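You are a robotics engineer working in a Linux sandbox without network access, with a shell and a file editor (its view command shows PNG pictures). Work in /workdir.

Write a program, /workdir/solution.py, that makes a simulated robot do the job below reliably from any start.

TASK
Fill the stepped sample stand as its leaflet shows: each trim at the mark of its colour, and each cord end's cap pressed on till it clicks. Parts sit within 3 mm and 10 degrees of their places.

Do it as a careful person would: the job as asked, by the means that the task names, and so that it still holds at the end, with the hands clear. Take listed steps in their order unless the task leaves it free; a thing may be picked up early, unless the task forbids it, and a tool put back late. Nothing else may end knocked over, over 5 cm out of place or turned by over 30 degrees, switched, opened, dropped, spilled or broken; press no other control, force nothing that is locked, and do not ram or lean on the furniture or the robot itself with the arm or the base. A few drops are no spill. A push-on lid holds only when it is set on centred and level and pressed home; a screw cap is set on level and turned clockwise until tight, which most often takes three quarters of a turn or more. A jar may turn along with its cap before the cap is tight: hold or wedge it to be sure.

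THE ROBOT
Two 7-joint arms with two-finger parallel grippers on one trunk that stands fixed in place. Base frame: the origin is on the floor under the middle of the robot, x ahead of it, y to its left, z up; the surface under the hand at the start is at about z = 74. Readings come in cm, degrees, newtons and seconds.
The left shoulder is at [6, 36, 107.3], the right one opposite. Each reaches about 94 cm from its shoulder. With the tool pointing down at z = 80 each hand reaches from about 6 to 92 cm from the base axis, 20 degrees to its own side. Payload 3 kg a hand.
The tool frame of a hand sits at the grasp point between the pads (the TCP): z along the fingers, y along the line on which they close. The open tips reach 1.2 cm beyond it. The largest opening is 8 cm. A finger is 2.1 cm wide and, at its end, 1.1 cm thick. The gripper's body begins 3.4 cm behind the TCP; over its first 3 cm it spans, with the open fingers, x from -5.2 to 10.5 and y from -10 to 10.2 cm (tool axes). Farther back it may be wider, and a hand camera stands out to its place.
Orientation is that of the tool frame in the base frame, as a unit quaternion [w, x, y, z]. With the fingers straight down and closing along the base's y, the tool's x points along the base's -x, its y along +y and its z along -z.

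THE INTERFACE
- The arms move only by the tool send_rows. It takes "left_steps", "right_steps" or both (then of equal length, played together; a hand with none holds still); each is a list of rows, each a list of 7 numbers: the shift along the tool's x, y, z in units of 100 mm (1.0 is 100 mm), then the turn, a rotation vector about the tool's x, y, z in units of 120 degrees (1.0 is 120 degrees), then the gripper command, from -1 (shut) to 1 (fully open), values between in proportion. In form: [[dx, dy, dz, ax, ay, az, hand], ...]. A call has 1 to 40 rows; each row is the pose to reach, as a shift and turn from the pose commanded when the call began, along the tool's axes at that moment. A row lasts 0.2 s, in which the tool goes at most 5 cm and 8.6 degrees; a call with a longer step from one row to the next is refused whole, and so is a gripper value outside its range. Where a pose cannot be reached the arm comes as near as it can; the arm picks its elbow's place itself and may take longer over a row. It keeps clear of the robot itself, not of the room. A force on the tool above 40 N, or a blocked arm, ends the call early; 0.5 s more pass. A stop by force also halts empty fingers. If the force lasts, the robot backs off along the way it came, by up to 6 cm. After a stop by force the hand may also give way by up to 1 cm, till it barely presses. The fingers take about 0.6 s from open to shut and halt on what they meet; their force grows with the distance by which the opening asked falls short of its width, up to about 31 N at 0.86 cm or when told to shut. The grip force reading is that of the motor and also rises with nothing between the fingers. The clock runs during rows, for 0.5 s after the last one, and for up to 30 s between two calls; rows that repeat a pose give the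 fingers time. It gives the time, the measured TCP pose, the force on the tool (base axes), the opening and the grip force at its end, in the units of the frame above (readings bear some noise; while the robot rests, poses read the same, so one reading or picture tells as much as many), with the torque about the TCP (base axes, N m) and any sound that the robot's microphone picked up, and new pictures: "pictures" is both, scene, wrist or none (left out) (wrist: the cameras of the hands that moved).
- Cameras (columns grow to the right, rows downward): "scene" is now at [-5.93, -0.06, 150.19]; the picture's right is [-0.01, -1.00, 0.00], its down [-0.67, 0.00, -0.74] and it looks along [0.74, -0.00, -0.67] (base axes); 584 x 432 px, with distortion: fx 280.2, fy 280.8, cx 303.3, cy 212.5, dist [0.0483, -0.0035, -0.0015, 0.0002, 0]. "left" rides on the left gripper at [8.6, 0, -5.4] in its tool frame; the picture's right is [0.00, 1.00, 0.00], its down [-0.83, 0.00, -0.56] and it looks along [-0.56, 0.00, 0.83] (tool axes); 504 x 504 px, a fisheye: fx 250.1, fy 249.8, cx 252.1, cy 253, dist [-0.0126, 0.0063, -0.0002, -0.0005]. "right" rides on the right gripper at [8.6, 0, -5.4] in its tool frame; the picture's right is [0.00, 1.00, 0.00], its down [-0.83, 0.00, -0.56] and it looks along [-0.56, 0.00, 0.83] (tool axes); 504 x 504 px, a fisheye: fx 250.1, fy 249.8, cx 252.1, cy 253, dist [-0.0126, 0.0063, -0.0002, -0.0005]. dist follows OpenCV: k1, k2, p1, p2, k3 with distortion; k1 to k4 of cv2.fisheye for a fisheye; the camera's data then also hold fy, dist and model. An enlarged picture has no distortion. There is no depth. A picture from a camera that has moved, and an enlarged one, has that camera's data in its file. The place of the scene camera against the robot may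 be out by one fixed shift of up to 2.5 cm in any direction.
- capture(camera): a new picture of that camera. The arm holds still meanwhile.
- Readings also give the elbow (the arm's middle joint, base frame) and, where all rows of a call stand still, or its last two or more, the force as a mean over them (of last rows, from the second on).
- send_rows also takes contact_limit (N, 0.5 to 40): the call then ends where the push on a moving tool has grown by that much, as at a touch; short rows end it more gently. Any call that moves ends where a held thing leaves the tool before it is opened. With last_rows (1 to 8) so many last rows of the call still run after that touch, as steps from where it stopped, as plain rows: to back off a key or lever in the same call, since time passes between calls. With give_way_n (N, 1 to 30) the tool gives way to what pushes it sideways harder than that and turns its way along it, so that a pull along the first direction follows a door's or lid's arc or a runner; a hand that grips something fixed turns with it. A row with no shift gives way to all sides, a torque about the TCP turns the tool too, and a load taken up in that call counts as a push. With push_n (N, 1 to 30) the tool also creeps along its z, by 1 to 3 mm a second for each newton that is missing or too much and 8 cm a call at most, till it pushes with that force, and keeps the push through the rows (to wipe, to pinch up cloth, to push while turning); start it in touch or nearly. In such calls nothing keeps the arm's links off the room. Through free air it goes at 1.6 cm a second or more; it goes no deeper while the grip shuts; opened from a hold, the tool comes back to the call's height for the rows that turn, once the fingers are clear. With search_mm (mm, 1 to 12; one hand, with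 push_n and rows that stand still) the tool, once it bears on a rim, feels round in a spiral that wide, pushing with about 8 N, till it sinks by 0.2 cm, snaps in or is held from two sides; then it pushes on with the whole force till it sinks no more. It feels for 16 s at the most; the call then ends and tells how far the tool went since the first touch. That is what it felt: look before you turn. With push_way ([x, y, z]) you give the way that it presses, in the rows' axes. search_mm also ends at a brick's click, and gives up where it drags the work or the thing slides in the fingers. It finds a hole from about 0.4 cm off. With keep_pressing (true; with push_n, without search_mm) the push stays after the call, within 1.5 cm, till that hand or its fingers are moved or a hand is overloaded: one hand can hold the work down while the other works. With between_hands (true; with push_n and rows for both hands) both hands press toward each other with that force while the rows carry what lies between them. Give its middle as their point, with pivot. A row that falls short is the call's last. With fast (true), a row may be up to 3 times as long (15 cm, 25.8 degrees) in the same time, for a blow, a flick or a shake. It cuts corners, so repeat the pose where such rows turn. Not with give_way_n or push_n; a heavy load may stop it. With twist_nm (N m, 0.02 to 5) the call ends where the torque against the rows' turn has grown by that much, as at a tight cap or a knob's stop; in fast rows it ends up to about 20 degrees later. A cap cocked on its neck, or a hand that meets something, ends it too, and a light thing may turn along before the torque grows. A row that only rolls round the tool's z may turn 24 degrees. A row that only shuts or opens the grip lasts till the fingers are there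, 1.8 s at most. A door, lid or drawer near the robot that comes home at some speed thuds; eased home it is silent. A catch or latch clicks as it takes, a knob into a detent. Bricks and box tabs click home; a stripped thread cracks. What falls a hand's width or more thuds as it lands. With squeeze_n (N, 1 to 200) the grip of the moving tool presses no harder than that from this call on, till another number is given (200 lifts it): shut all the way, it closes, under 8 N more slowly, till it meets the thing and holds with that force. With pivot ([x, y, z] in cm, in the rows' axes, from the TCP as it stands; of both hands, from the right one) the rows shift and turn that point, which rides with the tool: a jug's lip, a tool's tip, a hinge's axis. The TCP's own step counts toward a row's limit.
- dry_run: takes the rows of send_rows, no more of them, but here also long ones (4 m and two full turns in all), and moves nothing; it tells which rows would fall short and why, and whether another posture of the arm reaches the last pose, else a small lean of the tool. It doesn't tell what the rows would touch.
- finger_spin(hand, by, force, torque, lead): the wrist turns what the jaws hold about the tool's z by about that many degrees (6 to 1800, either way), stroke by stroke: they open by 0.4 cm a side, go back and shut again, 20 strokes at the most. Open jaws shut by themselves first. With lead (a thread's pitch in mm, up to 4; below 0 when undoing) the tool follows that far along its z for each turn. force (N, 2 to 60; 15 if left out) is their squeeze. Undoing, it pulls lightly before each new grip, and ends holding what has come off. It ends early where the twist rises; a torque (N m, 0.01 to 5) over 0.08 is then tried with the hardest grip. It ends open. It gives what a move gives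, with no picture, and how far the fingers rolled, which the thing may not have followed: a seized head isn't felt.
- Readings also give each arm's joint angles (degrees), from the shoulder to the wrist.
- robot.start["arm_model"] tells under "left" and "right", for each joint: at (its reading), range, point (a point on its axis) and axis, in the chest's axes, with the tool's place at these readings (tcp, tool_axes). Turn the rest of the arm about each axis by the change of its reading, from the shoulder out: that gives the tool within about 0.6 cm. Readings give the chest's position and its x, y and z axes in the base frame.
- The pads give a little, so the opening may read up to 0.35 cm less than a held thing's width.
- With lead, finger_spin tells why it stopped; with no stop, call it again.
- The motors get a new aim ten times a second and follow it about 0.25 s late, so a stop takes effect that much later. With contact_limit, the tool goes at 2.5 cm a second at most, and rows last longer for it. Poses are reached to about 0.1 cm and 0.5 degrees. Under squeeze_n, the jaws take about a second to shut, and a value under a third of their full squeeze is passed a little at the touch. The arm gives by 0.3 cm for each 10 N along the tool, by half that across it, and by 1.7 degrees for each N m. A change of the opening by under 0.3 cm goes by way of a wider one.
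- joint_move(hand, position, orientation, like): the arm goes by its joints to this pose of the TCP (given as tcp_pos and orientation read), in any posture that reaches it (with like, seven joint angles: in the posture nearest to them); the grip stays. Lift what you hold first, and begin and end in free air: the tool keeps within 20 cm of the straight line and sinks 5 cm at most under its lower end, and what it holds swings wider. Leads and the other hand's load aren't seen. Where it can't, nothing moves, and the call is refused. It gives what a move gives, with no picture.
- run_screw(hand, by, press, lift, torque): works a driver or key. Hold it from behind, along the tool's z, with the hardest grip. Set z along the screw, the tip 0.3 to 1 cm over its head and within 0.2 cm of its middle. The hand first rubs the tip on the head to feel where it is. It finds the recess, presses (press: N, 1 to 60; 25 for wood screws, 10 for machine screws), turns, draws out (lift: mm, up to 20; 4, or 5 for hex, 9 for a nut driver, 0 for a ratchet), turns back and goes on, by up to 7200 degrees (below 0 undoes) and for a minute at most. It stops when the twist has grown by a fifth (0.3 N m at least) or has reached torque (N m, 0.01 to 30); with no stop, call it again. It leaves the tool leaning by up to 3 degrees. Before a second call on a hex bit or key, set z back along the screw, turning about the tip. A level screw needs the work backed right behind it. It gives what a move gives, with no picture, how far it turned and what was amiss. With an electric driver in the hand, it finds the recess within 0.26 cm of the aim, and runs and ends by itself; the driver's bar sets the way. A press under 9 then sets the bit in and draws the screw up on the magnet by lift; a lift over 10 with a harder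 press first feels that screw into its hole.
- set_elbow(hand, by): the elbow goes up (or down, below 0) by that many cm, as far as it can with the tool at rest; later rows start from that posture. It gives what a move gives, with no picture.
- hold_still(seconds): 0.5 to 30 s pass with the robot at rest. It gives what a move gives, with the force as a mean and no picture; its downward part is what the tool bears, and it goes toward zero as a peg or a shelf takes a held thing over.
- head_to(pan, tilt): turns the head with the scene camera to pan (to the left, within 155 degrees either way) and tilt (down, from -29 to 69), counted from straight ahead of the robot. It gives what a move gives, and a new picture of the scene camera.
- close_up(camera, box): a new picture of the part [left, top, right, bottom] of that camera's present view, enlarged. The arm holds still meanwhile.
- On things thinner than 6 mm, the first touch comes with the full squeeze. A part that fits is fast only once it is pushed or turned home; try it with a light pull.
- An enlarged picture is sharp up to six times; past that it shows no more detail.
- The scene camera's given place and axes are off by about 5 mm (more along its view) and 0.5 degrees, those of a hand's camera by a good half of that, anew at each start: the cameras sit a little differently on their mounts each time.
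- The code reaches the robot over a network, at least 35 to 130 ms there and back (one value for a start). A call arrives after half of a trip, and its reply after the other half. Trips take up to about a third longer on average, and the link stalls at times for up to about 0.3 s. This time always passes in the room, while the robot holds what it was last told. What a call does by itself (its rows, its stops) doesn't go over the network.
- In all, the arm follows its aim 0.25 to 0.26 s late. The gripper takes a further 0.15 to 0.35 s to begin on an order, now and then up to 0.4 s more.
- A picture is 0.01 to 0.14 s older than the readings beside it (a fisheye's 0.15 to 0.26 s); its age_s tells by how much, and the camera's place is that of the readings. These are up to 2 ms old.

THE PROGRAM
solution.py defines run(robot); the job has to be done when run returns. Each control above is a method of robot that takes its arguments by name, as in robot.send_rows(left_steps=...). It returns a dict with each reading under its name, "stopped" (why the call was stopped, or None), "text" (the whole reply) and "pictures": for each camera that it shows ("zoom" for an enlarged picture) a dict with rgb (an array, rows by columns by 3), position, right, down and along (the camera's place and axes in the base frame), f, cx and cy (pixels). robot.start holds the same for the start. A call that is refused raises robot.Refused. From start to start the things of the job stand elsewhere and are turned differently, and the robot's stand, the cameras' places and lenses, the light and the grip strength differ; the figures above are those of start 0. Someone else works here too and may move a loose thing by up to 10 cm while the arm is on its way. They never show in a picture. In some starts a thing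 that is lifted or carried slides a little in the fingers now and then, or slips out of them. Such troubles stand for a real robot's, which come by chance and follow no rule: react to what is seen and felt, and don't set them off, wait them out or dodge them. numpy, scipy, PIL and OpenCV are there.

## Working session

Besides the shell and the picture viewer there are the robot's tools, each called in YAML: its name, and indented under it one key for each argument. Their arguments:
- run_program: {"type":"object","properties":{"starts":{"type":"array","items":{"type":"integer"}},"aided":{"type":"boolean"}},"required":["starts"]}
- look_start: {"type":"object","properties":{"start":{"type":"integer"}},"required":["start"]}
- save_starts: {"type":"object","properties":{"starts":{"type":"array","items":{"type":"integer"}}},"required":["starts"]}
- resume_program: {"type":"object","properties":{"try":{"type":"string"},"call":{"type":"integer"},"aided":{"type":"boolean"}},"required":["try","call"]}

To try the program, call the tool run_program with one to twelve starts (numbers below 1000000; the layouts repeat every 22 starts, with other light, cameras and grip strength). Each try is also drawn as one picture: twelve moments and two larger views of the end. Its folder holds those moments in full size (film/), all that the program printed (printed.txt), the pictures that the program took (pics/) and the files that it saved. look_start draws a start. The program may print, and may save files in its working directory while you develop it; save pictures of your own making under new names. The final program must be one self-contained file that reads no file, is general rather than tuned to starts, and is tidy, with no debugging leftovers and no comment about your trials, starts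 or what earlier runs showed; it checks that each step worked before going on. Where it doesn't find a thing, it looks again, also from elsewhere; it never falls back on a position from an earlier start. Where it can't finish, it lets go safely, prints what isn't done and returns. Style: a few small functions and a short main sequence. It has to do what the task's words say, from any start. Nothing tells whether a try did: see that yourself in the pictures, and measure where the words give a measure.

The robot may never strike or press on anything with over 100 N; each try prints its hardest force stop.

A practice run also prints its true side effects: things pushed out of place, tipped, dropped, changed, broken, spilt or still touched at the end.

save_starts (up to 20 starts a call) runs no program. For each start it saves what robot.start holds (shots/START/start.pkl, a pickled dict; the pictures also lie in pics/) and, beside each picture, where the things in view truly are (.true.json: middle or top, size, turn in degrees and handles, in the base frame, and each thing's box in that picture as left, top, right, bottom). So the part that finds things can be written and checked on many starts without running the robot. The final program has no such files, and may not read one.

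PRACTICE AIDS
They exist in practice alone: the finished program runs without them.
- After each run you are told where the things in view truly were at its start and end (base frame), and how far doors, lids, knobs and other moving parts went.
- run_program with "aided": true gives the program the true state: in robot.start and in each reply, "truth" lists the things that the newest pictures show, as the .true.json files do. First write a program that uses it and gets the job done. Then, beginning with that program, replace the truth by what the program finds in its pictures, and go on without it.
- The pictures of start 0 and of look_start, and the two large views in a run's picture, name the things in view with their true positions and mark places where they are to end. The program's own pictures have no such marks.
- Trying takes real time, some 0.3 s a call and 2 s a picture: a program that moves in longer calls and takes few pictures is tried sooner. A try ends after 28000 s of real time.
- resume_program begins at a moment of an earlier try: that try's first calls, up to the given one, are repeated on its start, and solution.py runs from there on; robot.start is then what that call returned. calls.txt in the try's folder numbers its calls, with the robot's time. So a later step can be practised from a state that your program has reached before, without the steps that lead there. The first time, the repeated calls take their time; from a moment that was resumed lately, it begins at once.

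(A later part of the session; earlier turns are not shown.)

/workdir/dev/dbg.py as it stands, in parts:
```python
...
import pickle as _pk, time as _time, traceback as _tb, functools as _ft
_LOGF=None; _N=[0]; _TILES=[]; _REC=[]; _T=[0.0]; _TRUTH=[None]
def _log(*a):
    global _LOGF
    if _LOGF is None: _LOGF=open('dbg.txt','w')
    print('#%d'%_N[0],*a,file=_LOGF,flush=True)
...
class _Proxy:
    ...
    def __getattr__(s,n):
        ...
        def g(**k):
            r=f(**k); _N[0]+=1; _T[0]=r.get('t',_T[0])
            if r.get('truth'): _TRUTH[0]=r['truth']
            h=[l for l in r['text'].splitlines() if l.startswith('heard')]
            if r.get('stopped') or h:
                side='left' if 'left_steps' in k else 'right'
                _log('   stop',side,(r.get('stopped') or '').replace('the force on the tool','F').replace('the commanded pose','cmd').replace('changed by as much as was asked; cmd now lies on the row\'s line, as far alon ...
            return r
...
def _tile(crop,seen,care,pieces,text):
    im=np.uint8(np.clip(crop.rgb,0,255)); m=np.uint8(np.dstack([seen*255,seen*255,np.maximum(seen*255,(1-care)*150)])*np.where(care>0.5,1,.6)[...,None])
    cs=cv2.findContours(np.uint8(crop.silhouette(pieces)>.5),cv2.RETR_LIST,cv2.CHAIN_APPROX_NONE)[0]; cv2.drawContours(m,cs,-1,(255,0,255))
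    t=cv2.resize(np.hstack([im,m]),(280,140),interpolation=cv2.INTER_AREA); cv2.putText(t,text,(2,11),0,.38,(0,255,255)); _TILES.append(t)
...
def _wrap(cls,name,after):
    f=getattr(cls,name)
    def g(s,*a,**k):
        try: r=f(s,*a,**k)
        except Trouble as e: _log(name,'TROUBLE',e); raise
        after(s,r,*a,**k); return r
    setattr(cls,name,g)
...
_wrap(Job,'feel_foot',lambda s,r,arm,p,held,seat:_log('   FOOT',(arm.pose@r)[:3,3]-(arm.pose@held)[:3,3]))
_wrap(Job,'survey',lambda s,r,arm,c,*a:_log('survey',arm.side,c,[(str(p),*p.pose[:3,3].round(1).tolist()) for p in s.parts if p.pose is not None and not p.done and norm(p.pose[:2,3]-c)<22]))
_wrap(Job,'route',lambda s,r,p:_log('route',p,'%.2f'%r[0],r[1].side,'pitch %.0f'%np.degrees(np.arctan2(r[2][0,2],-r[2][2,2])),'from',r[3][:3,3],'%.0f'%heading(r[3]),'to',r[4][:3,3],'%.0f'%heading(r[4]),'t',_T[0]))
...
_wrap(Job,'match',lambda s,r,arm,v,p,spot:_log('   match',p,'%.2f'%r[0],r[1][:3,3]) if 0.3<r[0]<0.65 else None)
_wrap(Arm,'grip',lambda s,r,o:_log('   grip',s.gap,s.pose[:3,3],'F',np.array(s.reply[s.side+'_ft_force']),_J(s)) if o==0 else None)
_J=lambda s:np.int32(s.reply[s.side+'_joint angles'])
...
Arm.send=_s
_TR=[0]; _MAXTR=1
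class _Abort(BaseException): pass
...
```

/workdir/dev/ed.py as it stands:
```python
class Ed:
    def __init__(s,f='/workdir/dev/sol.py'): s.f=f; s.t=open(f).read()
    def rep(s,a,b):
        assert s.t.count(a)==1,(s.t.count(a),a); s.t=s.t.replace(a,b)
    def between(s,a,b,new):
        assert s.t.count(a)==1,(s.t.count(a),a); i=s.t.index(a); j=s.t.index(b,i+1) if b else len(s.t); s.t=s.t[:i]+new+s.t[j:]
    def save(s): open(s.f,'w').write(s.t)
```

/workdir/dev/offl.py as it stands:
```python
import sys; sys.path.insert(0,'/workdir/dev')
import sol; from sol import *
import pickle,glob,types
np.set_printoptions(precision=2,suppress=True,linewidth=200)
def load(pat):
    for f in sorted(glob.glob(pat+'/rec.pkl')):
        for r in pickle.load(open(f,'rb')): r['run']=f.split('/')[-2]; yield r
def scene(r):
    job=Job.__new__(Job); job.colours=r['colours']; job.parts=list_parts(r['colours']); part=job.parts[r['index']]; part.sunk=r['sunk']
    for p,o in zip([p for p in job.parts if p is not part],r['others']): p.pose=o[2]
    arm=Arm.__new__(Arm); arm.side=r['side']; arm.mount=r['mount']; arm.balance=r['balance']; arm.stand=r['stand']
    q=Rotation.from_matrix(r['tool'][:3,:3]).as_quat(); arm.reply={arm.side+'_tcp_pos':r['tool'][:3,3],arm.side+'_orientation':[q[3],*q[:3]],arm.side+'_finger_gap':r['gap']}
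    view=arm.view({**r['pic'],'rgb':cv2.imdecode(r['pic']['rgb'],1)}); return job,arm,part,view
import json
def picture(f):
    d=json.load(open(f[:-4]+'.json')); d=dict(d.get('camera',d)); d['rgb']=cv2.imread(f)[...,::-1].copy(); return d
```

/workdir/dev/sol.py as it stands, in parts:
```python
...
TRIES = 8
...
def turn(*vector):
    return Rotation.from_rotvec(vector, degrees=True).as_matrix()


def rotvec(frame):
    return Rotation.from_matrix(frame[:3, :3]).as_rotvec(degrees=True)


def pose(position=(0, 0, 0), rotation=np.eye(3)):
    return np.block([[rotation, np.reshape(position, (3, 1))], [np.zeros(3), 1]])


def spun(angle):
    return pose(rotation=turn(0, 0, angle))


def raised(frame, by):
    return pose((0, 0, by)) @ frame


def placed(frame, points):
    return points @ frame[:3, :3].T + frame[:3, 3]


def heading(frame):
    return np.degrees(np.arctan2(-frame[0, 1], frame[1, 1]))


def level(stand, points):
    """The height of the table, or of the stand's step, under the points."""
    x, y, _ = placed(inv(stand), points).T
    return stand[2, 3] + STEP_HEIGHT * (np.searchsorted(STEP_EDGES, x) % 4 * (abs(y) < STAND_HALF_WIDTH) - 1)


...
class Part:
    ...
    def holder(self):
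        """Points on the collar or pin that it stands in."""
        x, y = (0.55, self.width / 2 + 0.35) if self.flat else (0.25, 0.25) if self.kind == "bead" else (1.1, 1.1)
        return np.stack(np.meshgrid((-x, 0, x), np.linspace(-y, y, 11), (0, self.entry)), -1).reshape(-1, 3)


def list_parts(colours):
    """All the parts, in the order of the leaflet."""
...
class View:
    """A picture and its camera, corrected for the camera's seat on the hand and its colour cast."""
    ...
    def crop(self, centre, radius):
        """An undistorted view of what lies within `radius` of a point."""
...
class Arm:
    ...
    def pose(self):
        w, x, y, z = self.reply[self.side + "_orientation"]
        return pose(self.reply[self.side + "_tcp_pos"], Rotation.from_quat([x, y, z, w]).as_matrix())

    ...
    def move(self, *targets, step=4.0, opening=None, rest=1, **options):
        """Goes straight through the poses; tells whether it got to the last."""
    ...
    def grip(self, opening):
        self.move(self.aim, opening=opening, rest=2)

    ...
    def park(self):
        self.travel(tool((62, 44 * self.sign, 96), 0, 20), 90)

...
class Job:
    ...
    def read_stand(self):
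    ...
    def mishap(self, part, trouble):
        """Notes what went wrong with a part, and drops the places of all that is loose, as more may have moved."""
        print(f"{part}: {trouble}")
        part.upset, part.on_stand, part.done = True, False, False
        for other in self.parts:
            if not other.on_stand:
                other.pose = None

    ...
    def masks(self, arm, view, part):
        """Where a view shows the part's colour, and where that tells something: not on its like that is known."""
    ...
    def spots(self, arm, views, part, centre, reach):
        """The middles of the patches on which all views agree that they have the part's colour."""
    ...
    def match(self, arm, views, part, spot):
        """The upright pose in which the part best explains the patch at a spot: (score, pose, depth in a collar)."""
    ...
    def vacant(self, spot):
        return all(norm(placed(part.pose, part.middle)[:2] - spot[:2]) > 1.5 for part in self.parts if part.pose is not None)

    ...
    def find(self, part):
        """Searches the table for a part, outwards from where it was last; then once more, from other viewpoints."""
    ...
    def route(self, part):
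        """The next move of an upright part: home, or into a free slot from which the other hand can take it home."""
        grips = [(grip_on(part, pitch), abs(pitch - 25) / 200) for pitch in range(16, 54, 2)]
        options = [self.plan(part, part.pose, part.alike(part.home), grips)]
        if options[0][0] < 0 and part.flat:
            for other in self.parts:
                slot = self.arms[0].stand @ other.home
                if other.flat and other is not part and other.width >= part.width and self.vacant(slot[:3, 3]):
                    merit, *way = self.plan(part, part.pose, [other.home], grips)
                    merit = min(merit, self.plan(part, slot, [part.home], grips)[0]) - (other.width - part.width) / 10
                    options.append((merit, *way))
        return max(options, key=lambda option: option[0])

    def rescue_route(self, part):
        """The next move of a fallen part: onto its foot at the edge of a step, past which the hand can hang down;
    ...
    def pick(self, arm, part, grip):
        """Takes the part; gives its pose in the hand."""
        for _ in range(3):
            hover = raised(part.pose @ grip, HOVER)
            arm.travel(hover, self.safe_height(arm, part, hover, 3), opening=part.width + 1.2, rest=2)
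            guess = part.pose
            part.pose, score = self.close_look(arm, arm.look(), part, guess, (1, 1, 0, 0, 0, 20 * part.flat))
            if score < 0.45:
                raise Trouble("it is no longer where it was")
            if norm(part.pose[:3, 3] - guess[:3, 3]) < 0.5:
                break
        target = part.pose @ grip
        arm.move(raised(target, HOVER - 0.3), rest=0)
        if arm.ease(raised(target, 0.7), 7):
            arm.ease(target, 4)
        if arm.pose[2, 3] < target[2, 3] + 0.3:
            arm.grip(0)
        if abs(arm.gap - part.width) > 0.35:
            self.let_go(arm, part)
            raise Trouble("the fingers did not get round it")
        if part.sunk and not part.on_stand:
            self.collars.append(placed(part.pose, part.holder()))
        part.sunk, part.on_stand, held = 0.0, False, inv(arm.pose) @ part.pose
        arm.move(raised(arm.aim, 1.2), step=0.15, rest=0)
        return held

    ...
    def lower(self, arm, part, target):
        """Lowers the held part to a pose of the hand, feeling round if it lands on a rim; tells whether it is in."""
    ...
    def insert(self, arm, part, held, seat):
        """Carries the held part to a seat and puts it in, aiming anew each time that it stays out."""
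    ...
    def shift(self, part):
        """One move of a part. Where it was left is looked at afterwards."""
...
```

```bash
cd /workdir && cat > /tmp/e2.py <<'EOF'
import sys; sys.path.insert(0,'/workdir/dev')
from ed import Ed
e=Ed()
e.rep('''        return all(norm(placed(part.pose, part.middle)[:2] - spot[:2]) > 1.5 for part in self.parts if part.pose is not None)''',
'''        return all(norm(placed(part.pose, part.middle) - spot) > 1.45 for part in self.parts if part.pose is not None)''')
e.rep('''other.width >= part.width and self.vacant(slot[:3, 3]):''','''other.width >= part.width and self.vacant(placed(slot, part.middle)):''')
e.rep('''self.collars.append(placed(part.pose, part.holder()))''','''self.collars.append(placed(part.pose, np.minimum(part.holder(), (9, 9, part.sunk))))''')
e.rep('''        """Notes what went wrong with a part, and drops the places of all that is loose, as more may have moved."""''',
'''        """Notes what went wrong with a part, and drops the places of the loose ones near it, which may have moved."""''')
e.rep('''            if not other.on_stand:
                other.pose = None''','''            if not other.on_stand and norm(other.whereabouts - part.whereabouts) < 25:
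                other.pose = None''')
e.save()
e=Ed('/workdir/dev/dbg.py')
e.between("_wrap(Job,'survey'","_wrap(Arm,'grip'",'''_wrap(Job,'survey',lambda s,r,w,c,b:_log('survey',w,c,b,'t',_T[0]))
def _tru(p,F):
    if not _TRUTH[0]: return None
    c=placed(F,p.middle); L=[t for t in _TRUTH[0] if p.kind.lower() in t['name']]
    return min(L,key=lambda t:norm(t['centre']-c)) if L else None
def _desc(p,F):
    t=_tru(p,F); c=placed(F,p.middle)
    return '%s tilt %.0f az %.0f hd %.0f'%(c,np.degrees(np.arccos(np.clip(F[2,2],-1,1))),np.degrees(np.arctan2(F[1,2],F[0,2])),heading(F))+(' | true-fit %s tilt %s yaw %s'%(np.array(t['centre'])-c,t['tilt'],t['yaw']) if t else '')
_note=Job.note
def _n(s,p,score,F,sunk):
    was=p.pose is None; _note(s,p,score,F,sunk)
    if was and p.pose is not None: _log('   noted',p,'%.2f'%score,_desc(p,F),'sunk',sunk,'FALLEN'*int(p.fallen))
    elif was and score>0.5: _log('   unnoted',p,'%.2f'%score,F[:3,3])
Job.note=_n
_INS=[]
def _maw(s,r,arm,views,p,spot):
    _log('   anyway',len(views),p,'%.2f'%r[0],_desc(p,r[1]),'sunk',r[2])
    crops=[s.masks(arm,v.crop(spot,p.width/2+1.5),p) for v in views]
    if len(views)==3:
        for c in crops: _tile(*c,placed(r[1],np.maximum(p.shape,[-9,-9,r[2]])),'%d insp %s %.2f'%(_N[0],p.kind,r[0]))
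    _INS.append(dict(n=_N[0],index=s.parts.index(p),colours=s.colours,spot=spot,r=r,truth=_tru(p,r[1]),stand=arm.stand,mount=arm.mount,balance=arm.balance,side=arm.side,poses=[q.pose for q in s.parts],
        views=[({**v.picture,'rgb':cv2.imencode('.png',v.picture['rgb'])[1]},v.fingers) for v in views]))
    _pk.dump(_INS,open('ins.pkl','wb'))
_wrap(Job,'match_any_way',_maw)
def _rt(tag):
    return lambda s,r,p:_log(tag,p,'%.2f'%r[0],r[1].side,'pitch %.0f'%np.degrees(np.arctan2(r[2][0,2],-r[2][2,2])),'cam %+d'%np.sign(-r[2][1,1]),'from',r[3][:3,3],'%.0f'%heading(r[3]@r[2]@spun(180)),'to',r[4][:3,3],'%.0f'%heading(r[4]),'t',_T[0])
_wrap(Job,'route',_rt('route')); _wrap(Job,'rescue_route',_rt('rescue'))
_wrap(Job,'shift',lambda s,r,p:None)
_wrap(Arm,'unwind',lambda s,r,T:_log('   UNWIND',s.side,T[:3,3],'%.0f'%heading(T@spun(180)),'->',s.pose[:3,3],_J(s)))
_wrap(Arm,'go_over',lambda s,r,T,h,o:None if r else _log('   no go',s.side,s.pose[:3,3],T[:3,3],'turn %.0f'%norm(rotvec(inv(s.aim)@T)),_J(s),_DRY[0][-260:] if norm(rotvec(inv(s.aim)@T))<=75 else ''))
_wrap(Arm,'touch_down',lambda s,r,*a:_log('   touch',r,s.pose[:3,3]))
_wrap(Job,'set_down',lambda s,r,arm,p,held,seat:_log('   SETDOWN',p,_desc(p,arm.pose@held)))
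''')
e.rep("            if r.get('truth'): _TRUTH[0]=r['truth']\n","            if r.get('truth'): _TRUTH[0]=r['truth']\n            if n=='dry_run': _DRY[0]=r['text'].replace('\\n',' '); return r\n")
e.rep("_TRUTH=[None]\n","_TRUTH=[None]; _DRY=['']\n")
e.rep("_TR=[0]; _MAXTR=1","_TR=[0]; _MAXTR=8")
e.save()
EOF
python3 /tmp/e2.py
cat > dev/exp4.py <<'EOF'

import os
_st=int(os.path.basename(os.getcwd()).split('start')[-1]) if 'start' in os.getcwd() else 0
_rng=np.random.default_rng(_st+int(os.path.basename(os.getcwd())[:3]) *100 if 'start' in os.getcwd() else 0)
_MAXTR=14; _pick=Job.pick; _dropped=set()
def _dp(s,arm,part,grip):
    held=_pick(s,arm,part,grip)
    if part in _DROP:
        _DROP.remove(part); h=_rng.uniform(1,6); d=_rng.normal(0,0.9,2)
        T=pose((*d,h))@arm.aim
        arm.move(pose((*d*0.5,h*0.5))@arm.aim,rest=0); arm.move(T,opening=part.width+1,rest=2); arm.grip(0); _log('DROP',part,'%.1f'%h,d)
    return held
Job.pick=_dp
_GROUPS=[(0,2),(4,5),(7,8,13),(10,11,14),(1,3),(5,6),(9,12,15)]
def _drops(robot):
    global _DROP
    job=Job(robot); job.read_stand(); G=_GROUPS[_st%len(_GROUPS)]
    _DROP=[job.parts[k] for k in G]
    keep=set(G)|{k-3 for k in G if 10<=k<13}
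    for kind in ("D-ring","slider","bell","cap","bead"):
        for k,p in enumerate(job.parts):
            if k not in keep: p.kind_=p.kind
        _fill(job,kind,keep)
    job.busy.park(); print('undone',[str(job.parts[k]) for k in keep if not job.parts[k].done])
def _fill(job,kind,keep):
    import inspect as I
    def waiting(): return [p for n,p in enumerate(job.parts) if n in keep and p.kind==kind and not p.done and p.tries<TRIES and (kind!='cap' or job.parts[n-3].done)]
    while waiting():
        flat=waiting()[0].flat
        lost=[p for p in job.parts if p.pose is None and p.tries<TRIES and (p.flat==flat or p.kind=='bead')]
        if lost: job.find(lost[0]); continue
        part=min(waiting(),key=lambda p:(level(job.arms[0].stand,p.pose[:3,3])<75,p.tries,p.pose[0,3])); part.tries+=1
        try: job.shift(part)
        except Trouble as t: job.mishap(part,t)
_run=_drops
EOF
cat dev/sol.py dev/dbg.py dev/exp4.py > solution.py && python3 -c "import solution"
```

```text
(no output)
```

run_program:
  starts: [0,1,2,3]
  aided: true

```text
start 0: the program ran to its end; ended at 82 s after 44 calls; force stops 0; side effects: none; picture: runs/020_start0/film.png
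truly, at the start (base frame, cm): d-ring middle [67.8, 25.7, 76.2], turned -69.0 degrees; d-ring middle [74.7, 36.5, 76.3], turned -69.0 degrees; d-ring middle [82.3, 31.3, 76.4], turned -69.0 degrees; d-ring middle [65.0, 32.8, 76.6], turned -69.0 degrees; strap slider middle [77.5, 29.4, 76.3], turned -69.0 degrees; strap slider middle [69.9, 34.6, 76.3], turned -69.0 degrees; strap slider middle [79.6, 38.4, 76.3], turned -69.0 degrees; cord end bell middle [80.9, -34.7, 76.2], turned -106.0 degrees; cord end bell middle [83.7, -24.7, 76.2], turned -106.0 degrees; cord end bell middle [82.3, -29.7, 76.2], turned -106.0 degrees; cord bead middle [67.4, -11.2, 75.1], turned -85.0 degrees; cord bead middle [67.9, -3.3, 75.1], turned -69.0 degrees; cord bead middle [64.3, 1.5, 75.1], turned -128.0 degrees; cord end cap middle [76.2, -27.9, 75.8], turned -106.0 degrees; cord end cap middle [74.7, -32.9, 75.8], turned -106.0 degrees; cord end cap middle [77.6, -22.9, 75.8], turned -106.0 degrees
truly, at the end (base frame, cm): d-ring middle [67.8, 25.7, 76.2], turned -69.0 degrees; d-ring middle [74.7, 36.5, 76.3], turned -69.0 degrees; d-ring middle [82.3, 31.3, 76.4], turned -69.0 degrees; d-ring middle [65.0, 32.8, 76.6], turned -69.0 degrees; strap slider middle [77.5, 29.4, 76.3], turned -69.0 degrees; strap slider middle [69.9, 34.6, 76.3], turned -69.0 degrees; strap slider middle [79.6, 38.4, 76.3], turned -69.0 degrees; cord end bell middle [80.9, -34.7, 76.2], turned -106.0 degrees; cord end bell middle [83.7, -24.7, 76.2], turned -106.0 degrees; cord end bell middle [82.3, -29.7, 76.2], turned -106.0 degrees; cord bead middle [67.4, -11.2, 75.1], turned -85.0 degrees; cord bead middle [67.9, -3.3, 75.1], turned -69.0 degrees; cord bead middle [64.3, 1.5,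 75.1], turned -128.0 degrees; cord end cap middle [76.2, -27.9, 75.8], turned -106.0 degrees; cord end cap middle [74.7, -32.9, 75.8], turned -106.0 degrees; cord end cap middle [77.6, -22.9, 75.8], turned -106.0 degrees
EXC  "solution.py", line 683, in plan
    points = self.obstacles(arm, part)
  File "solution.py", line 665, in obstacles
    return np.vstack(points + self.collars * part.fallen)
                              ~~~~~~~~~~~~~^~~~~~~~~~~~~
TypeError: can't multiply sequence by non-int of type 'numpy.bool'

start 1: the program ran to its end; ended at 111 s after 64 calls; force stops 0; side effects: none; picture: runs/020_start1/film.png
truly, at the start (base frame, cm): d-ring middle [67.9, 31.9, 76.2], turned -103.0 degrees; d-ring middle [79.8, 36.9, 76.3], turned -103.0 degrees; d-ring middle [83.1, 28.3, 76.4], turned -103.0 degrees; d-ring middle [69.7, 39.3, 76.6], turned -103.0 degrees; strap slider middle [78.1, 29.5, 76.3], turned -103.0 degrees; strap slider middle [74.8, 38.1, 76.3], turned -103.0 degrees; strap slider middle [84.9, 35.7, 76.3], turned -103.0 degrees; cord end bell middle [77.6, -31.5, 76.2], turned -83.0 degrees; cord end bell middle [76.3, -21.2, 76.2], turned -83.0 degrees; cord end bell middle [76.9, -26.4, 76.2], turned -83.0 degrees; cord bead middle [62.3, 5.5, 75.1], turned -104.0 degrees; cord bead middle [65.0, 12.2, 75.1], turned -71.0 degrees; cord bead middle [66.9, -4.5, 75.1], turned -93.0 degrees; cord end cap middle [70.6, -27.2, 75.8], turned -83.0 degrees; cord end cap middle [71.2, -32.3, 75.8], turned -83.0 degrees; cord end cap middle [69.9, -22.0, 75.8], turned -83.0 degrees
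truly, at the end (base frame, cm): d-ring middle [67.9, 31.9, 76.2], turned -103.0 degrees; d-ring middle [79.8, 36.9, 76.3], turned -103.0 degrees; d-ring middle [83.1, 28.3, 76.4], turned -103.0 degrees; d-ring middle [69.7, 39.3, 76.6], turned -103.0 degrees; strap slider middle [78.1, 29.5, 76.3], turned -103.0 degrees; strap slider middle [74.8, 38.1, 76.3], turned -103.0 degrees; strap slider middle [84.9, 35.7, 76.3], turned -103.0 degrees; cord end bell middle [77.6, -31.5, 76.2], turned -83.0 degrees; cord end bell middle [76.3, -21.2, 76.2], turned -83.0 degrees; cord end bell middle [76.9, -26.4, 76.2], turned -83.0 degrees; cord bead middle [62.3, 5.5, 75.1], turned -104.0 degrees; cord bead middle [65.0, 12.2, 75.1], turned -71.0 degrees; cord bead middle [66.9, -4.5, 75.1], turned -93.0 degrees; cord end cap middle [70.6, -27.2, 75.8], turned -83.0 degrees; cord end cap middle [71.2, -32.3, 75.8], turned -83.0 degrees; cord end cap middle [69.9, -22.0, 75.8], turned -83.0 degrees
EXC  "solution.py", line 683, in plan
    points = self.obstacles(arm, part)
  File "solution.py", line 665, in obstacles
    return np.vstack(points + self.collars * part.fallen)
                              ~~~~~~~~~~~~~^~~~~~~~~~~~~
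TypeError: can't multiply sequence by non-int of type 'numpy.bool'

start 2: the program ran to its end; ended at 118 s after 64 calls; force stops 0; side effects: none; picture: runs/020_start2/film.png
truly, at the start (base frame, cm): d-ring middle [60.3, 24.5, 76.2], turned -87.0 degrees; d-ring middle [70.3, 32.6, 76.3], turned -87.0 degrees; d-ring middle [75.8, 25.3, 76.4], turned -87.0 degrees; d-ring middle [59.9, 32.1, 76.6], turned -87.0 degrees; strap slider middle [70.6, 25.0, 76.3], turned -87.0 degrees; strap slider middle [65.1, 32.4, 76.3], turned -87.0 degrees; strap slider middle [75.5, 32.9, 76.3], turned -87.0 degrees; cord end bell middle [71.2, -30.5, 76.2], turned -108.0 degrees; cord end bell middle [74.4, -20.6, 76.2], turned -108.0 degrees; cord end bell middle [72.8, -25.6, 76.2], turned -108.0 degrees; cord bead middle [62.2, -4.5, 75.1], turned -110.0 degrees; cord bead middle [65.4, 14.0, 75.1], turned -68.0 degrees; cord bead middle [65.0, 7.1, 75.1], turned -126.0 degrees; cord end cap middle [66.7, -23.6, 75.8], turned -108.0 degrees; cord end cap middle [65.1, -28.6, 75.8], turned -108.0 degrees; cord end cap middle [68.3, -18.7, 75.8], turned -108.0 degrees
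truly, at the end (base frame, cm): d-ring middle [60.3, 24.5, 76.2], turned -87.0 degrees; d-ring middle [70.3, 32.6, 76.3], turned -87.0 degrees; d-ring middle [75.8, 25.3, 76.4], turned -87.0 degrees; d-ring middle [59.9, 32.1, 76.6], turned -87.0 degrees; strap slider middle [70.6, 25.0, 76.3], turned -87.0 degrees; strap slider middle [65.1, 32.4, 76.3], turned -87.0 degrees; strap slider middle [75.5, 32.9, 76.3], turned -87.0 degrees; cord end bell middle [71.2, -30.5, 76.2], turned -108.0 degrees; cord end bell middle [74.4, -20.6, 76.2], turned -108.0 degrees; cord end bell middle [72.8, -25.6, 76.2], turned -108.0 degrees; cord bead middle [62.2, -4.5, 75.1], turned -110.0 degrees; cord bead middle [65.4, 14.0, 75.1], turned -68.0 degrees; cord bead middle [65.0, 7.1, 75.1], turned -126.0 degrees; cord end cap middle [66.7, -23.6, 75.8], turned -108.0 degrees; cord end cap middle [65.1, -28.6, 75.8], turned -108.0 degrees; cord end cap middle [68.3, -18.7, 75.8], turned -108.0 degrees
EXC  "solution.py", line 683, in plan
    points = self.obstacles(arm, part)
  File "solution.py", line 665, in obstacles
    return np.vstack(points + self.collars * part.fallen)
                              ~~~~~~~~~~~~~^~~~~~~~~~~~~
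TypeError: can't multiply sequence by non-int of type 'numpy.bool'

start 3: the program ran to its end; ended at 122 s after 64 calls; force stops 0; side effects: none; picture: runs/020_start3/film.png
truly, at the start (base frame, cm): d-ring middle [69.3, 34.7, 76.2], turned -120.0 degrees; d-ring middle [82.1, 36.0, 76.3], turned -120.0 degrees; d-ring middle [82.7, 26.9, 76.4], turned -120.0 degrees; d-ring middle [73.1, 41.3, 76.6], turned -120.0 degrees; strap slider middle [78.2, 29.5, 76.3], turned -120.0 degrees; strap slider middle [77.6, 38.7, 76.3], turned -120.0 degrees; strap slider middle [86.6, 33.4, 76.3], turned -120.0 degrees; cord end bell middle [82.2, -36.1, 76.2], turned -113.0 degrees; cord end bell middle [86.3, -26.5, 76.2], turned -113.0 degrees; cord end bell middle [84.3, -31.3, 76.2], turned -113.0 degrees; cord bead middle [65.4, -5.3, 75.1], turned -78.0 degrees; cord bead middle [67.3, 15.7, 75.1], turned -115.0 degrees; cord bead middle [66.1, -0.7, 75.1], turned -65.0 degrees; cord end cap middle [78.4, -28.8, 75.8], turned -113.0 degrees; cord end cap middle [76.3, -33.6, 75.8], turned -113.0 degrees; cord end cap middle [80.4, -24.0, 75.8], turned -113.0 degrees
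truly, at the end (base frame, cm): d-ring middle [69.3, 34.7, 76.2], turned -120.0 degrees; d-ring middle [82.1, 36.0, 76.3], turned -120.0 degrees; d-ring middle [82.7, 26.9, 76.4], turned -120.0 degrees; d-ring middle [73.1, 41.3, 76.6], turned -120.0 degrees; strap slider middle [78.2, 29.5, 76.3], turned -120.0 degrees; strap slider middle [77.6, 38.7, 76.3], turned -120.0 degrees; strap slider middle [86.6, 33.4, 76.3], turned -120.0 degrees; cord end bell middle [82.2, -36.1, 76.2], turned -113.0 degrees; cord end bell middle [86.3, -26.5, 76.2], turned -113.0 degrees; cord end bell middle [84.3, -31.3, 76.2], turned -113.0 degrees; cord bead middle [65.4, -5.3, 75.1], turned -78.0 degrees; cord bead middle [67.3, 15.7, 75.1], turned -115.0 degrees; cord bead middle [66.1, -0.7, 75.1], turned -65.0 degrees; cord end cap middle [78.4, -28.8, 75.8], turned -113.0 degrees; cord end cap middle [76.3, -33.6, 75.8], turned -113.0 degrees; cord end cap middle [80.4, -24.0, 75.8], turned -113.0 degrees
EXC  "solution.py", line 683, in plan
    points = self.obstacles(arm, part)
  File "solution.py", line 665, in obstacles
    return np.vstack(points + self.collars * part.fallen)
                              ~~~~~~~~~~~~~^~~~~~~~~~~~~
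TypeError: can't multiply sequence by non-int of type 'numpy.bool'
```

```bash
cd /workdir && python3 - <<'EOF'
import sys; sys.path.insert(0,'/workdir/dev')
from ed import Ed
e=Ed()
e.rep("return np.vstack(points + self.collars * part.fallen)","return np.vstack(points + (self.collars if part.fallen else []))")
e.save()
EOF
grep -h "noted\|anyway\|no go\|UNWIND" runs/020_start[13]/dbg.txt | cut -c1-170 | head -34
cat > dev/tplan.py <<'EOF'
from offl import *
import time
class R: start={s+k:v for s in('left','right') for k,v in (('_tcp_pos',[60,0,90]),('_orientation',[0,1,0,0]))}
cols='black red blue green orange purple yellow red blue yellow green orange purple'.split()
def world():
    job=Job(R()); job.colours=cols; job.parts=list_parts(cols)
    for a in job.arms: a.stand=pose((75,1.8,75.5))
    P=[(67.8,25.7),(74.7,36.5),(82.3,31.3),(65,32.8),(77.5,29.4),(69.9,34.6),(79.6,38.4),(80.9,-34.7),(83.7,-24.7),(82.3,-29.7),(76.2,-27.9),(74.7,-32.9),(77.6,-22.9),(67.4,-11.2),(67.9,-3.3),(64.3,1.5)]
    for p,xy in zip(job.parts,P): p.pose=pose((*xy,73.9 if p.kind=='bead' else 74.8))@spun(21*p.flat)
    return job
def show(tag,p,r,t): print(tag,p,'%.2f'%r[0],r[1].side,'p %.0f'%np.degrees(np.arctan2(r[2][0,2],-r[2][2,2])),'cam %+d'%np.sign(-r[2][1,1]),'yaw %.0f'%heading(r[3]@r[2]@spun(180)),'to',r[4][:3,3],'%.2f'%r[4][2,2],'%.1fs'%(time.time()-t))
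if __name__=='__main__':
  job=world()
  for k in (0,3,6,7,13):
    t=time.time(); show('route',job.parts[k],job.route(job.parts[k]),t)
  for k in (0,4,7,10,13):
    for where,yaw,tilt in ((None,0,90),(None,100,90),((66,8),180,90),(None,0,180)):
        job=world(); p=job.parts[k]
        if tilt==180 and p.kind not in('bell','cap'): continue
        xy=p.pose[:2,3] if where is None else where; z=p.pose[2,3] if where is None else 73.9
        F=pose((*xy,0),turn(0,0,yaw)@turn(0,tilt,0))@pose(-p.middle); p.pose=raised(F,z-placed(F,p.shape)[...,2].min()); p.fallen=True
        t=time.time(); show('resc %s %d %d'%(where,yaw,tilt),p,job.rescue_route(p),t)
EOF
cd dev && python3 tplan.py
```

```text
#36    noted purple slider 0.88 [74.8  38.02 76.31] tilt 0 az 0 hd -14 | true-fit [ 0.    0.08 -0.01] tilt 0 yaw -103.0 sunk 0.6 
#36    noted green D-ring 0.87 [69.75 39.24 76.56] tilt 0 az 0 hd -13 | true-fit [-0.05  0.06  0.04] tilt 0 yaw -103.0 sunk 0.6 
#36    noted yellow slider 0.85 [84.81 35.57 76.31] tilt 0 az 0 hd -12 | true-fit [ 0.09  0.13 -0.01] tilt 0 yaw -103.0 sunk 0.6 
#36    noted orange slider 0.85 [78.07 29.41 76.31] tilt 0 az 0 hd -13 | true-fit [ 0.03  0.09 -0.01] tilt 0 yaw -103.0 sunk 0.6 
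#36    noted black D-ring 0.81 [67.98 31.83 76.13] tilt 0 az 0 hd -14 | true-fit [-0.08  0.07  0.07] tilt 0 yaw -103.0 sunk 0.6 
#36    noted blue D-ring 0.79 [83.18 28.18 76.39] tilt 0 az 0 hd -14 | true-fit [-0.08  0.12  0.01] tilt 0 yaw -103.0 sunk 0.6 
#36    noted red D-ring 0.75 [79.85 36.8  76.24] tilt 0 az 0 hd -14 | true-fit [-0.05  0.1   0.06] tilt 0 yaw -103.0 sunk 0.6 
#36    unnoted orange bead 0.56 [78.39 29.33 74.86]
#36    unnoted yellow cap 0.56 [85.5  35.75 74.86]
#36    unnoted yellow bell 0.56 [84.72 35.7  74.86]
#44    noted green bead 0.94 [62.26  5.54 74.99] tilt 0 az 0 hd -0 | true-fit [ 0.04 -0.04  0.11] tilt 0 yaw -104.0 sunk 0.0 
#44    noted purple bead 0.92 [66.86 -4.5  74.99] tilt 0 az 0 hd -0 | true-fit [0.04 0.   0.11] tilt 0 yaw -93.0 sunk 0.0 
#44    noted blue bell 0.86 [ 76.2  -21.25  76.14] tilt 0 az 0 hd -0 | true-fit [0.1  0.05 0.06] tilt 0 yaw -83.0 sunk 0.6 
#44    noted yellow bell 0.85 [ 69.56 -21.54  76.14] tilt 0 az 0 hd -0 | true-fit [6.74 0.34 0.06] tilt 0 yaw -83.0 sunk 0.6 
#44    unnoted yellow cap 0.79 [ 69.86 -22.11  74.79]
#44    unnoted blue cap 0.69 [ 76.75 -21.78  74.79]
#56    unnoted yellow cap 0.65 [ 69.89 -21.97  74.79]
#64    noted orange bead 0.90 [65.03 12.16 75.06] tilt 0 az 0 hd -0 | true-fit [-0.03  0.04  0.04] tilt 0 yaw -71.0 sunk 0.0 
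#38    noted blue cap 0.89 [ 76.46 -33.68  75.62] tilt 0 az 0 hd -0 | true-fit [-0.16  0.08  0.18] tilt 0 yaw -113.0 sunk 0.0 
#38    noted blue bell 0.86 [ 86.5  -26.59  76.07] tilt 0 az 0 hd -0 | true-fit [-0.2   0.09  0.13] tilt 0 yaw -113.0 sunk 0.6 
#38    noted red bell 0.86 [ 82.4  -36.27  76.07] tilt 0 az 0 hd -0 | true-fit [-0.2   0.17  0.13] tilt 0 yaw -113.0 sunk 0.6 
#38    noted red cap 0.85 [ 78.51 -28.88  75.62] tilt 0 az 0 hd -0 | true-fit [-0.11  0.08  0.18] tilt 0 yaw -113.0 sunk 0.0 
#38    noted yellow bell 0.79 [ 84.34 -31.37  76.07] tilt 0 az 0 hd -0 | true-fit [-0.04  0.07  0.13] tilt 0 yaw -113.0 sunk 0.6 
#38    noted yellow cap 0.75 [ 80.56 -24.05  75.62] tilt 0 az 0 hd -0 | true-fit [-0.16  0.05  0.18] tilt 0 yaw -113.0 sunk 0.0 
#44    noted green bead 0.92 [65.55 -5.41 74.92] tilt 0 az 0 hd -0 | true-fit [-0.15  0.11  0.18] tilt 0 yaw -78.0 sunk 0.0 
#44    noted purple bead 0.92 [66.22 -0.78 74.92] tilt 0 az 0 hd -0 | true-fit [-0.12  0.08  0.18] tilt 0 yaw -65.0 sunk 0.0 
#64    noted orange bead 0.91 [67.41 15.75 75.06] tilt 0 az 0 hd -0 | true-fit [-0.11 -0.05  0.04] tilt 0 yaw -115.0 sunk 0.0 
route black D-ring 0.94 left p 28 cam +1 yaw 21 to [13.7 11.   3.2] 1.00 0.2s
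route green D-ring 0.84 left p 48 cam +1 yaw 21 to [ 8.2 -8.4  1.6] 1.00 0.4s
route yellow slider 0.43 left p 42 cam +1 yaw 21 to [ 8.2 -8.4  1.6] 1.00 0.2s
route red bell 0.91 right p 40 cam +1 yaw 0 to [ 2.28 12.2   0.  ] 1.00 3.5s
route green bead 0.98 right p 24 cam +1 yaw 0 to [ 2.28 -2.6   0.  ] 1.00 5.4s
resc None 0 90 black D-ring 1.00 left p 90 cam +1 yaw 0 to [-8.    9.   -1.35] 0.00 0.2s
resc None 100 90 black D-ring 0.99 left p 90 cam +1 yaw 100 to [-8.    9.   -1.35] 0.00 0.2s
resc (66, 8) 180 90 black D-ring 0.20 left p 59 cam +1 yaw 180 to [5.25 0.   1.6 ] 1.00 0.0s
resc None 0 90 orange slider 1.00 left p 90 cam +1 yaw 0 to [-8.    9.   -1.35] 0.00 0.3s
resc None 100 90 orange slider 1.00 left p 59 cam +1 yaw -80 to [5.25 0.   1.6 ] 1.00 0.0s
resc (66, 8) 180 90 orange slider 0.98 left p 59 cam +1 yaw 180 to [5.25 0.   1.6 ] 1.00 0.0s
resc None 0 90 red bell 0.49 right p 110 cam +1 yaw 0 to [-8.   9.   0.1] -0.26 1.2s
resc None 100 90 red bell 0.99 right p 90 cam +1 yaw 100 to [-8.   9.  -0.5] 0.00 1.0s
resc (66, 8) 180 90 red bell 0.20 left p 59 cam +1 yaw 180 to [0. 0. 0.] 1.00 0.1s
resc None 0 180 red bell -inf left p 59 cam +1 yaw -0 to [-8.   9.  -0.5] 0.00 1.0s
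resc None 0 90 red cap 0.68 right p 90 cam +1 yaw 0 to [-8.    9.   -0.52] 0.00 1.2s
resc None 100 90 red cap 1.00 right p 90 cam +1 yaw 100 to [-8.    9.   -0.52] 0.00 1.2s
resc (66, 8) 180 90 red cap 0.98 left p 90 cam +1 yaw -180 to [-8.    9.   -0.52] 0.00 1.4s
resc None 0 180 red cap -inf left p 59 cam +1 yaw -0 to [-8.    9.   -0.52] 0.00 1.1s
resc None 0 90 green bead 0.98 right p 90 cam +1 yaw 0 to [-8.    9.   -0.45] 0.00 2.2s
resc None 100 90 green bead 0.98 right p 90 cam +1 yaw 100 to [-8.    9.   -0.45] 0.00 2.0s
resc (66, 8) 180 90 green bead 0.98 left p 90 cam +1 yaw -180 to [-8.    9.   -0.45] 0.00 1.7s
```

```bash
cd /workdir && ls runs/020_start1/pics | tr '\n' ' '; grep -n "survey\|cal\|anyway" runs/020_start1/dbg.txt | cut -c1-150; rm -f /tmp/v.png; python3 - <<'EOF'
import cv2,glob,numpy as np
fs=sorted(glob.glob('/workdir/runs/020_start1/pics/*right.png'))[-4:]; print(fs)
cv2.imwrite('/tmp/v.png',np.vstack([np.hstack([cv2.imread(f) for f in fs[:2]]),np.hstack([cv2.imread(f) for f in fs[2:]])]))
EOF
```

```text
000_left.json 000_left.png 000_right.json 000_right.png 000_scene.json 000_scene.png 006_right.json 006_right.png 008_right.json 008_right.png 011_right.json 011_right.png 013_right.json 013_right.png 016_right.json 016_right.png 018_right.json 018_right.png 025_left.json 025_left.png 027_left.json 027_left.png 030_left.json 030_left.png 032_left.json 032_left.png 035_left.json 035_left.png 037_left.json 037_left.png 041_left.json 041_left.png 044_left.json 044_left.png 051_right.json 051_right.png 054_right.json 054_right.png 058_right.json 058_right.png 061_right.json 061_right.png 065_right.json 065_right.png 068_right.json 068_right.png 075_left.json 075_left.png 078_left.json 078_left.png 1:#15 cal right [ 0.    0.1  -0.01 -0.12 -0.23 -0.17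] [74.98  1.8  75.49] -0.11
2:#30 cal left [-0.06  0.35  0.71 -0.33 -0.27 -0.21] [75.03  1.73 75.56] -0.13
13:#36 survey black D-ring [72 31] 9 t 55.9
20:#44 survey green bead [68 -7] 9 t 80.7
21:#50 survey orange bead [68 -7] 9 t 90.8
23:#56 survey orange bead [83 -7] 9 t 98.5
25:#64 survey orange bead [68  9] 9 t 110.8
26:#64 Traceback (most recent call last):
['/workdir/runs/020_start1/pics/058_right.png', '/workdir/runs/020_start1/pics/061_right.png', '/workdir/runs/020_start1/pics/065_right.png', '/workdir/runs/020_start1/pics/068_right.png']
```

View /tmp/v.png

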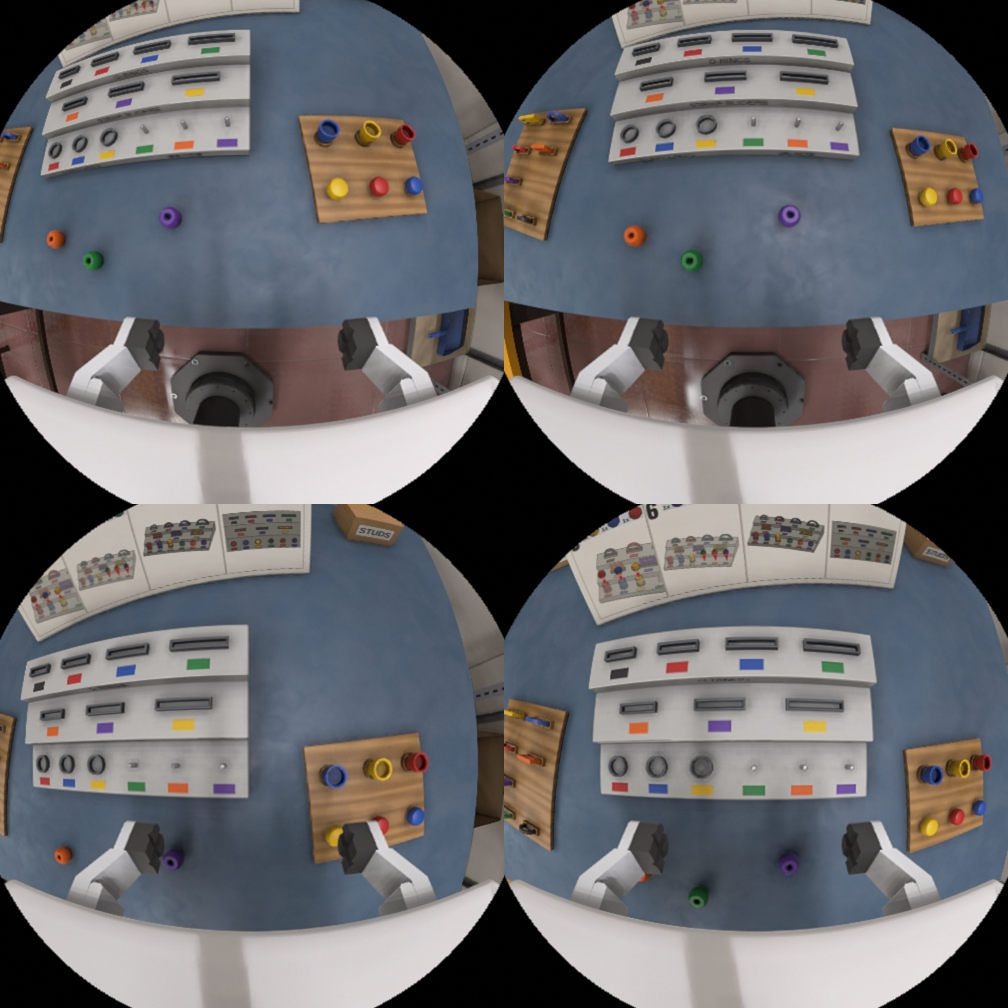

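```bash
cd /workdir/dev && cat > tcross.py <<'EOF'
from offl import *
def data(pats=('../runs/016*','../runs/017*')):
  for d in sorted(sum([glob.glob(p) for p in pats],[])):
    recs=[r for r in load(d)]; looks={}
    for r in recs:
        if r['tag']=='look' and r['kind'] in('bell','cap'): looks.setdefault(r['index'],r)
    if len(looks)<6: continue
    r=looks[7] if looks[7]['side']=='right' else looks[10]
    P=[f for f in sorted(glob.glob(d+'/pics/*_right.json')) if (lambda p:abs(p[0]-73.5)<2 and abs(abs(p[1]+27)-6)<1 and p[2]>98)((lambda j:j.get('camera',j))(json.load(open(f)))['position'])][:2]
    job,arm,_,_=scene(r)
    for p in job.parts: p.pose=None
    yield d,job,arm,[View(picture(f[:-5]+'.png'),arm.mount,arm.balance) for f in P],looks
if __name__=='__main__':
  for d,job,arm,views,looks in data():
    out=[]
    for k in (7,8,9):
        b,c=job.parts[k],job.parts[k+3]; S=job.spots(arm,views,b,(72,-27),(19,15))
        sb,sc=(min(S,key=lambda s:norm(s[:2]-looks[j]['fit'][0][:2,3])) for j in (k,k+3))
        out.append('%s bb %.2f cb %.2f | cc %.2f bc %.2f z %.1f %.1f'%(b.colour[0],job.match(arm,views,b,sb)[0],job.match(arm,views,c,sb)[0],job.match(arm,views,c,sc)[0],job.match(arm,views,b,sc)[0],sb[2]-74,sc[2]-74))
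    print(d[-7:],'  '.join(out))
EOF
python3 tcross.py
```

```text
_start3 r bb 0.88 cb 0.70 | cc 0.87 bc 0.68 z 2.7 2.0  b bb 0.87 cb 0.66 | cc 0.90 bc 0.72 z 2.7 2.0  y bb 0.78 cb 0.60 | cc 0.79 bc 0.74 z 2.7 2.1
_start4 r bb 0.87 cb 0.61 | cc 0.85 bc 0.70 z 2.9 2.0  b bb 0.82 cb 0.65 | cc 0.87 bc 0.70 z 2.8 2.0  y bb 0.82 cb 0.63 | cc 0.83 bc 0.79 z 2.8 2.0
_start7 r bb 0.79 cb 0.67 | cc 0.87 bc 0.69 z 2.8 1.9  b bb 0.78 cb 0.68 | cc 0.87 bc 0.68 z 2.8 1.9  y bb 0.85 cb 0.62 | cc 0.85 bc 0.77 z 2.7 2.0
_start8 r bb 0.82 cb 0.63 | cc 0.90 bc 0.72 z 2.9 2.1  b bb 0.84 cb 0.68 | cc 0.89 bc 0.72 z 2.8 2.1  y bb 0.83 cb 0.61 | cc 0.85 bc 0.76 z 2.8 2.2
start10 r bb 0.90 cb 0.67 | cc 0.87 bc 0.69 z 2.8 2.0  b bb 0.78 cb 0.60 | cc 0.91 bc 0.72 z 2.8 2.0  y bb 0.84 cb 0.64 | cc 0.81 bc 0.72 z 2.9 2.1
start11 r bb 0.88 cb 0.69 | cc 0.88 bc 0.68 z 2.7 2.0  b bb 0.83 cb 0.67 | cc 0.91 bc 0.68 z 2.9 1.9  y bb 0.83 cb 0.65 | cc 0.82 bc 0.74 z 2.7 2.1
start12 r bb 0.83 cb 0.69 | cc 0.87 bc 0.68 z 2.8 2.0  b bb 0.83 cb 0.68 | cc 0.89 bc 0.70 z 2.8 2.0  y bb 0.81 cb 0.62 | cc 0.83 bc 0.74 z 2.7 2.1
start13 r bb 0.82 cb 0.62 | cc 0.89 bc 0.69 z 2.8 1.9  b bb 0.81 cb 0.65 | cc 0.88 bc 0.70 z 2.8 2.0  y bb 0.86 cb 0.65 | cc 0.85 bc 0.73 z 2.7 2.0
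start15 r bb 0.86 cb 0.65 | cc 0.88 bc 0.70 z 2.8 2.0  b bb 0.85 cb 0.66 | cc 0.92 bc 0.71 z 2.8 2.0  y bb 0.85 cb 0.64 | cc 0.83 bc 0.74 z 2.8 2.1
start16 r bb 0.85 cb 0.60 | cc 0.83 bc 0.66 z 2.9 2.0  b bb 0.78 cb 0.60 | cc 0.85 bc 0.66 z 2.9 2.0  y bb 0.81 cb 0.59 | cc 0.83 bc 0.80 z 2.9 2.1
start18 r bb 0.85 cb 0.68 | cc 0.89 bc 0.69 z 2.7 2.0  b bb 0.81 cb 0.66 | cc 0.90 bc 0.70 z 2.8 1.9  y bb 0.85 cb 0.66 | cc 0.85 bc 0.72 z 2.7 2.1
start19 r bb 0.83 cb 0.66 | cc 0.88 bc 0.68 z 2.8 2.0  b bb 0.83 cb 0.67 | cc 0.90 bc 0.71 z 2.8 2.0  y bb 0.86 cb 0.64 | cc 0.85 bc 0.72 z 2.7 2.0
```

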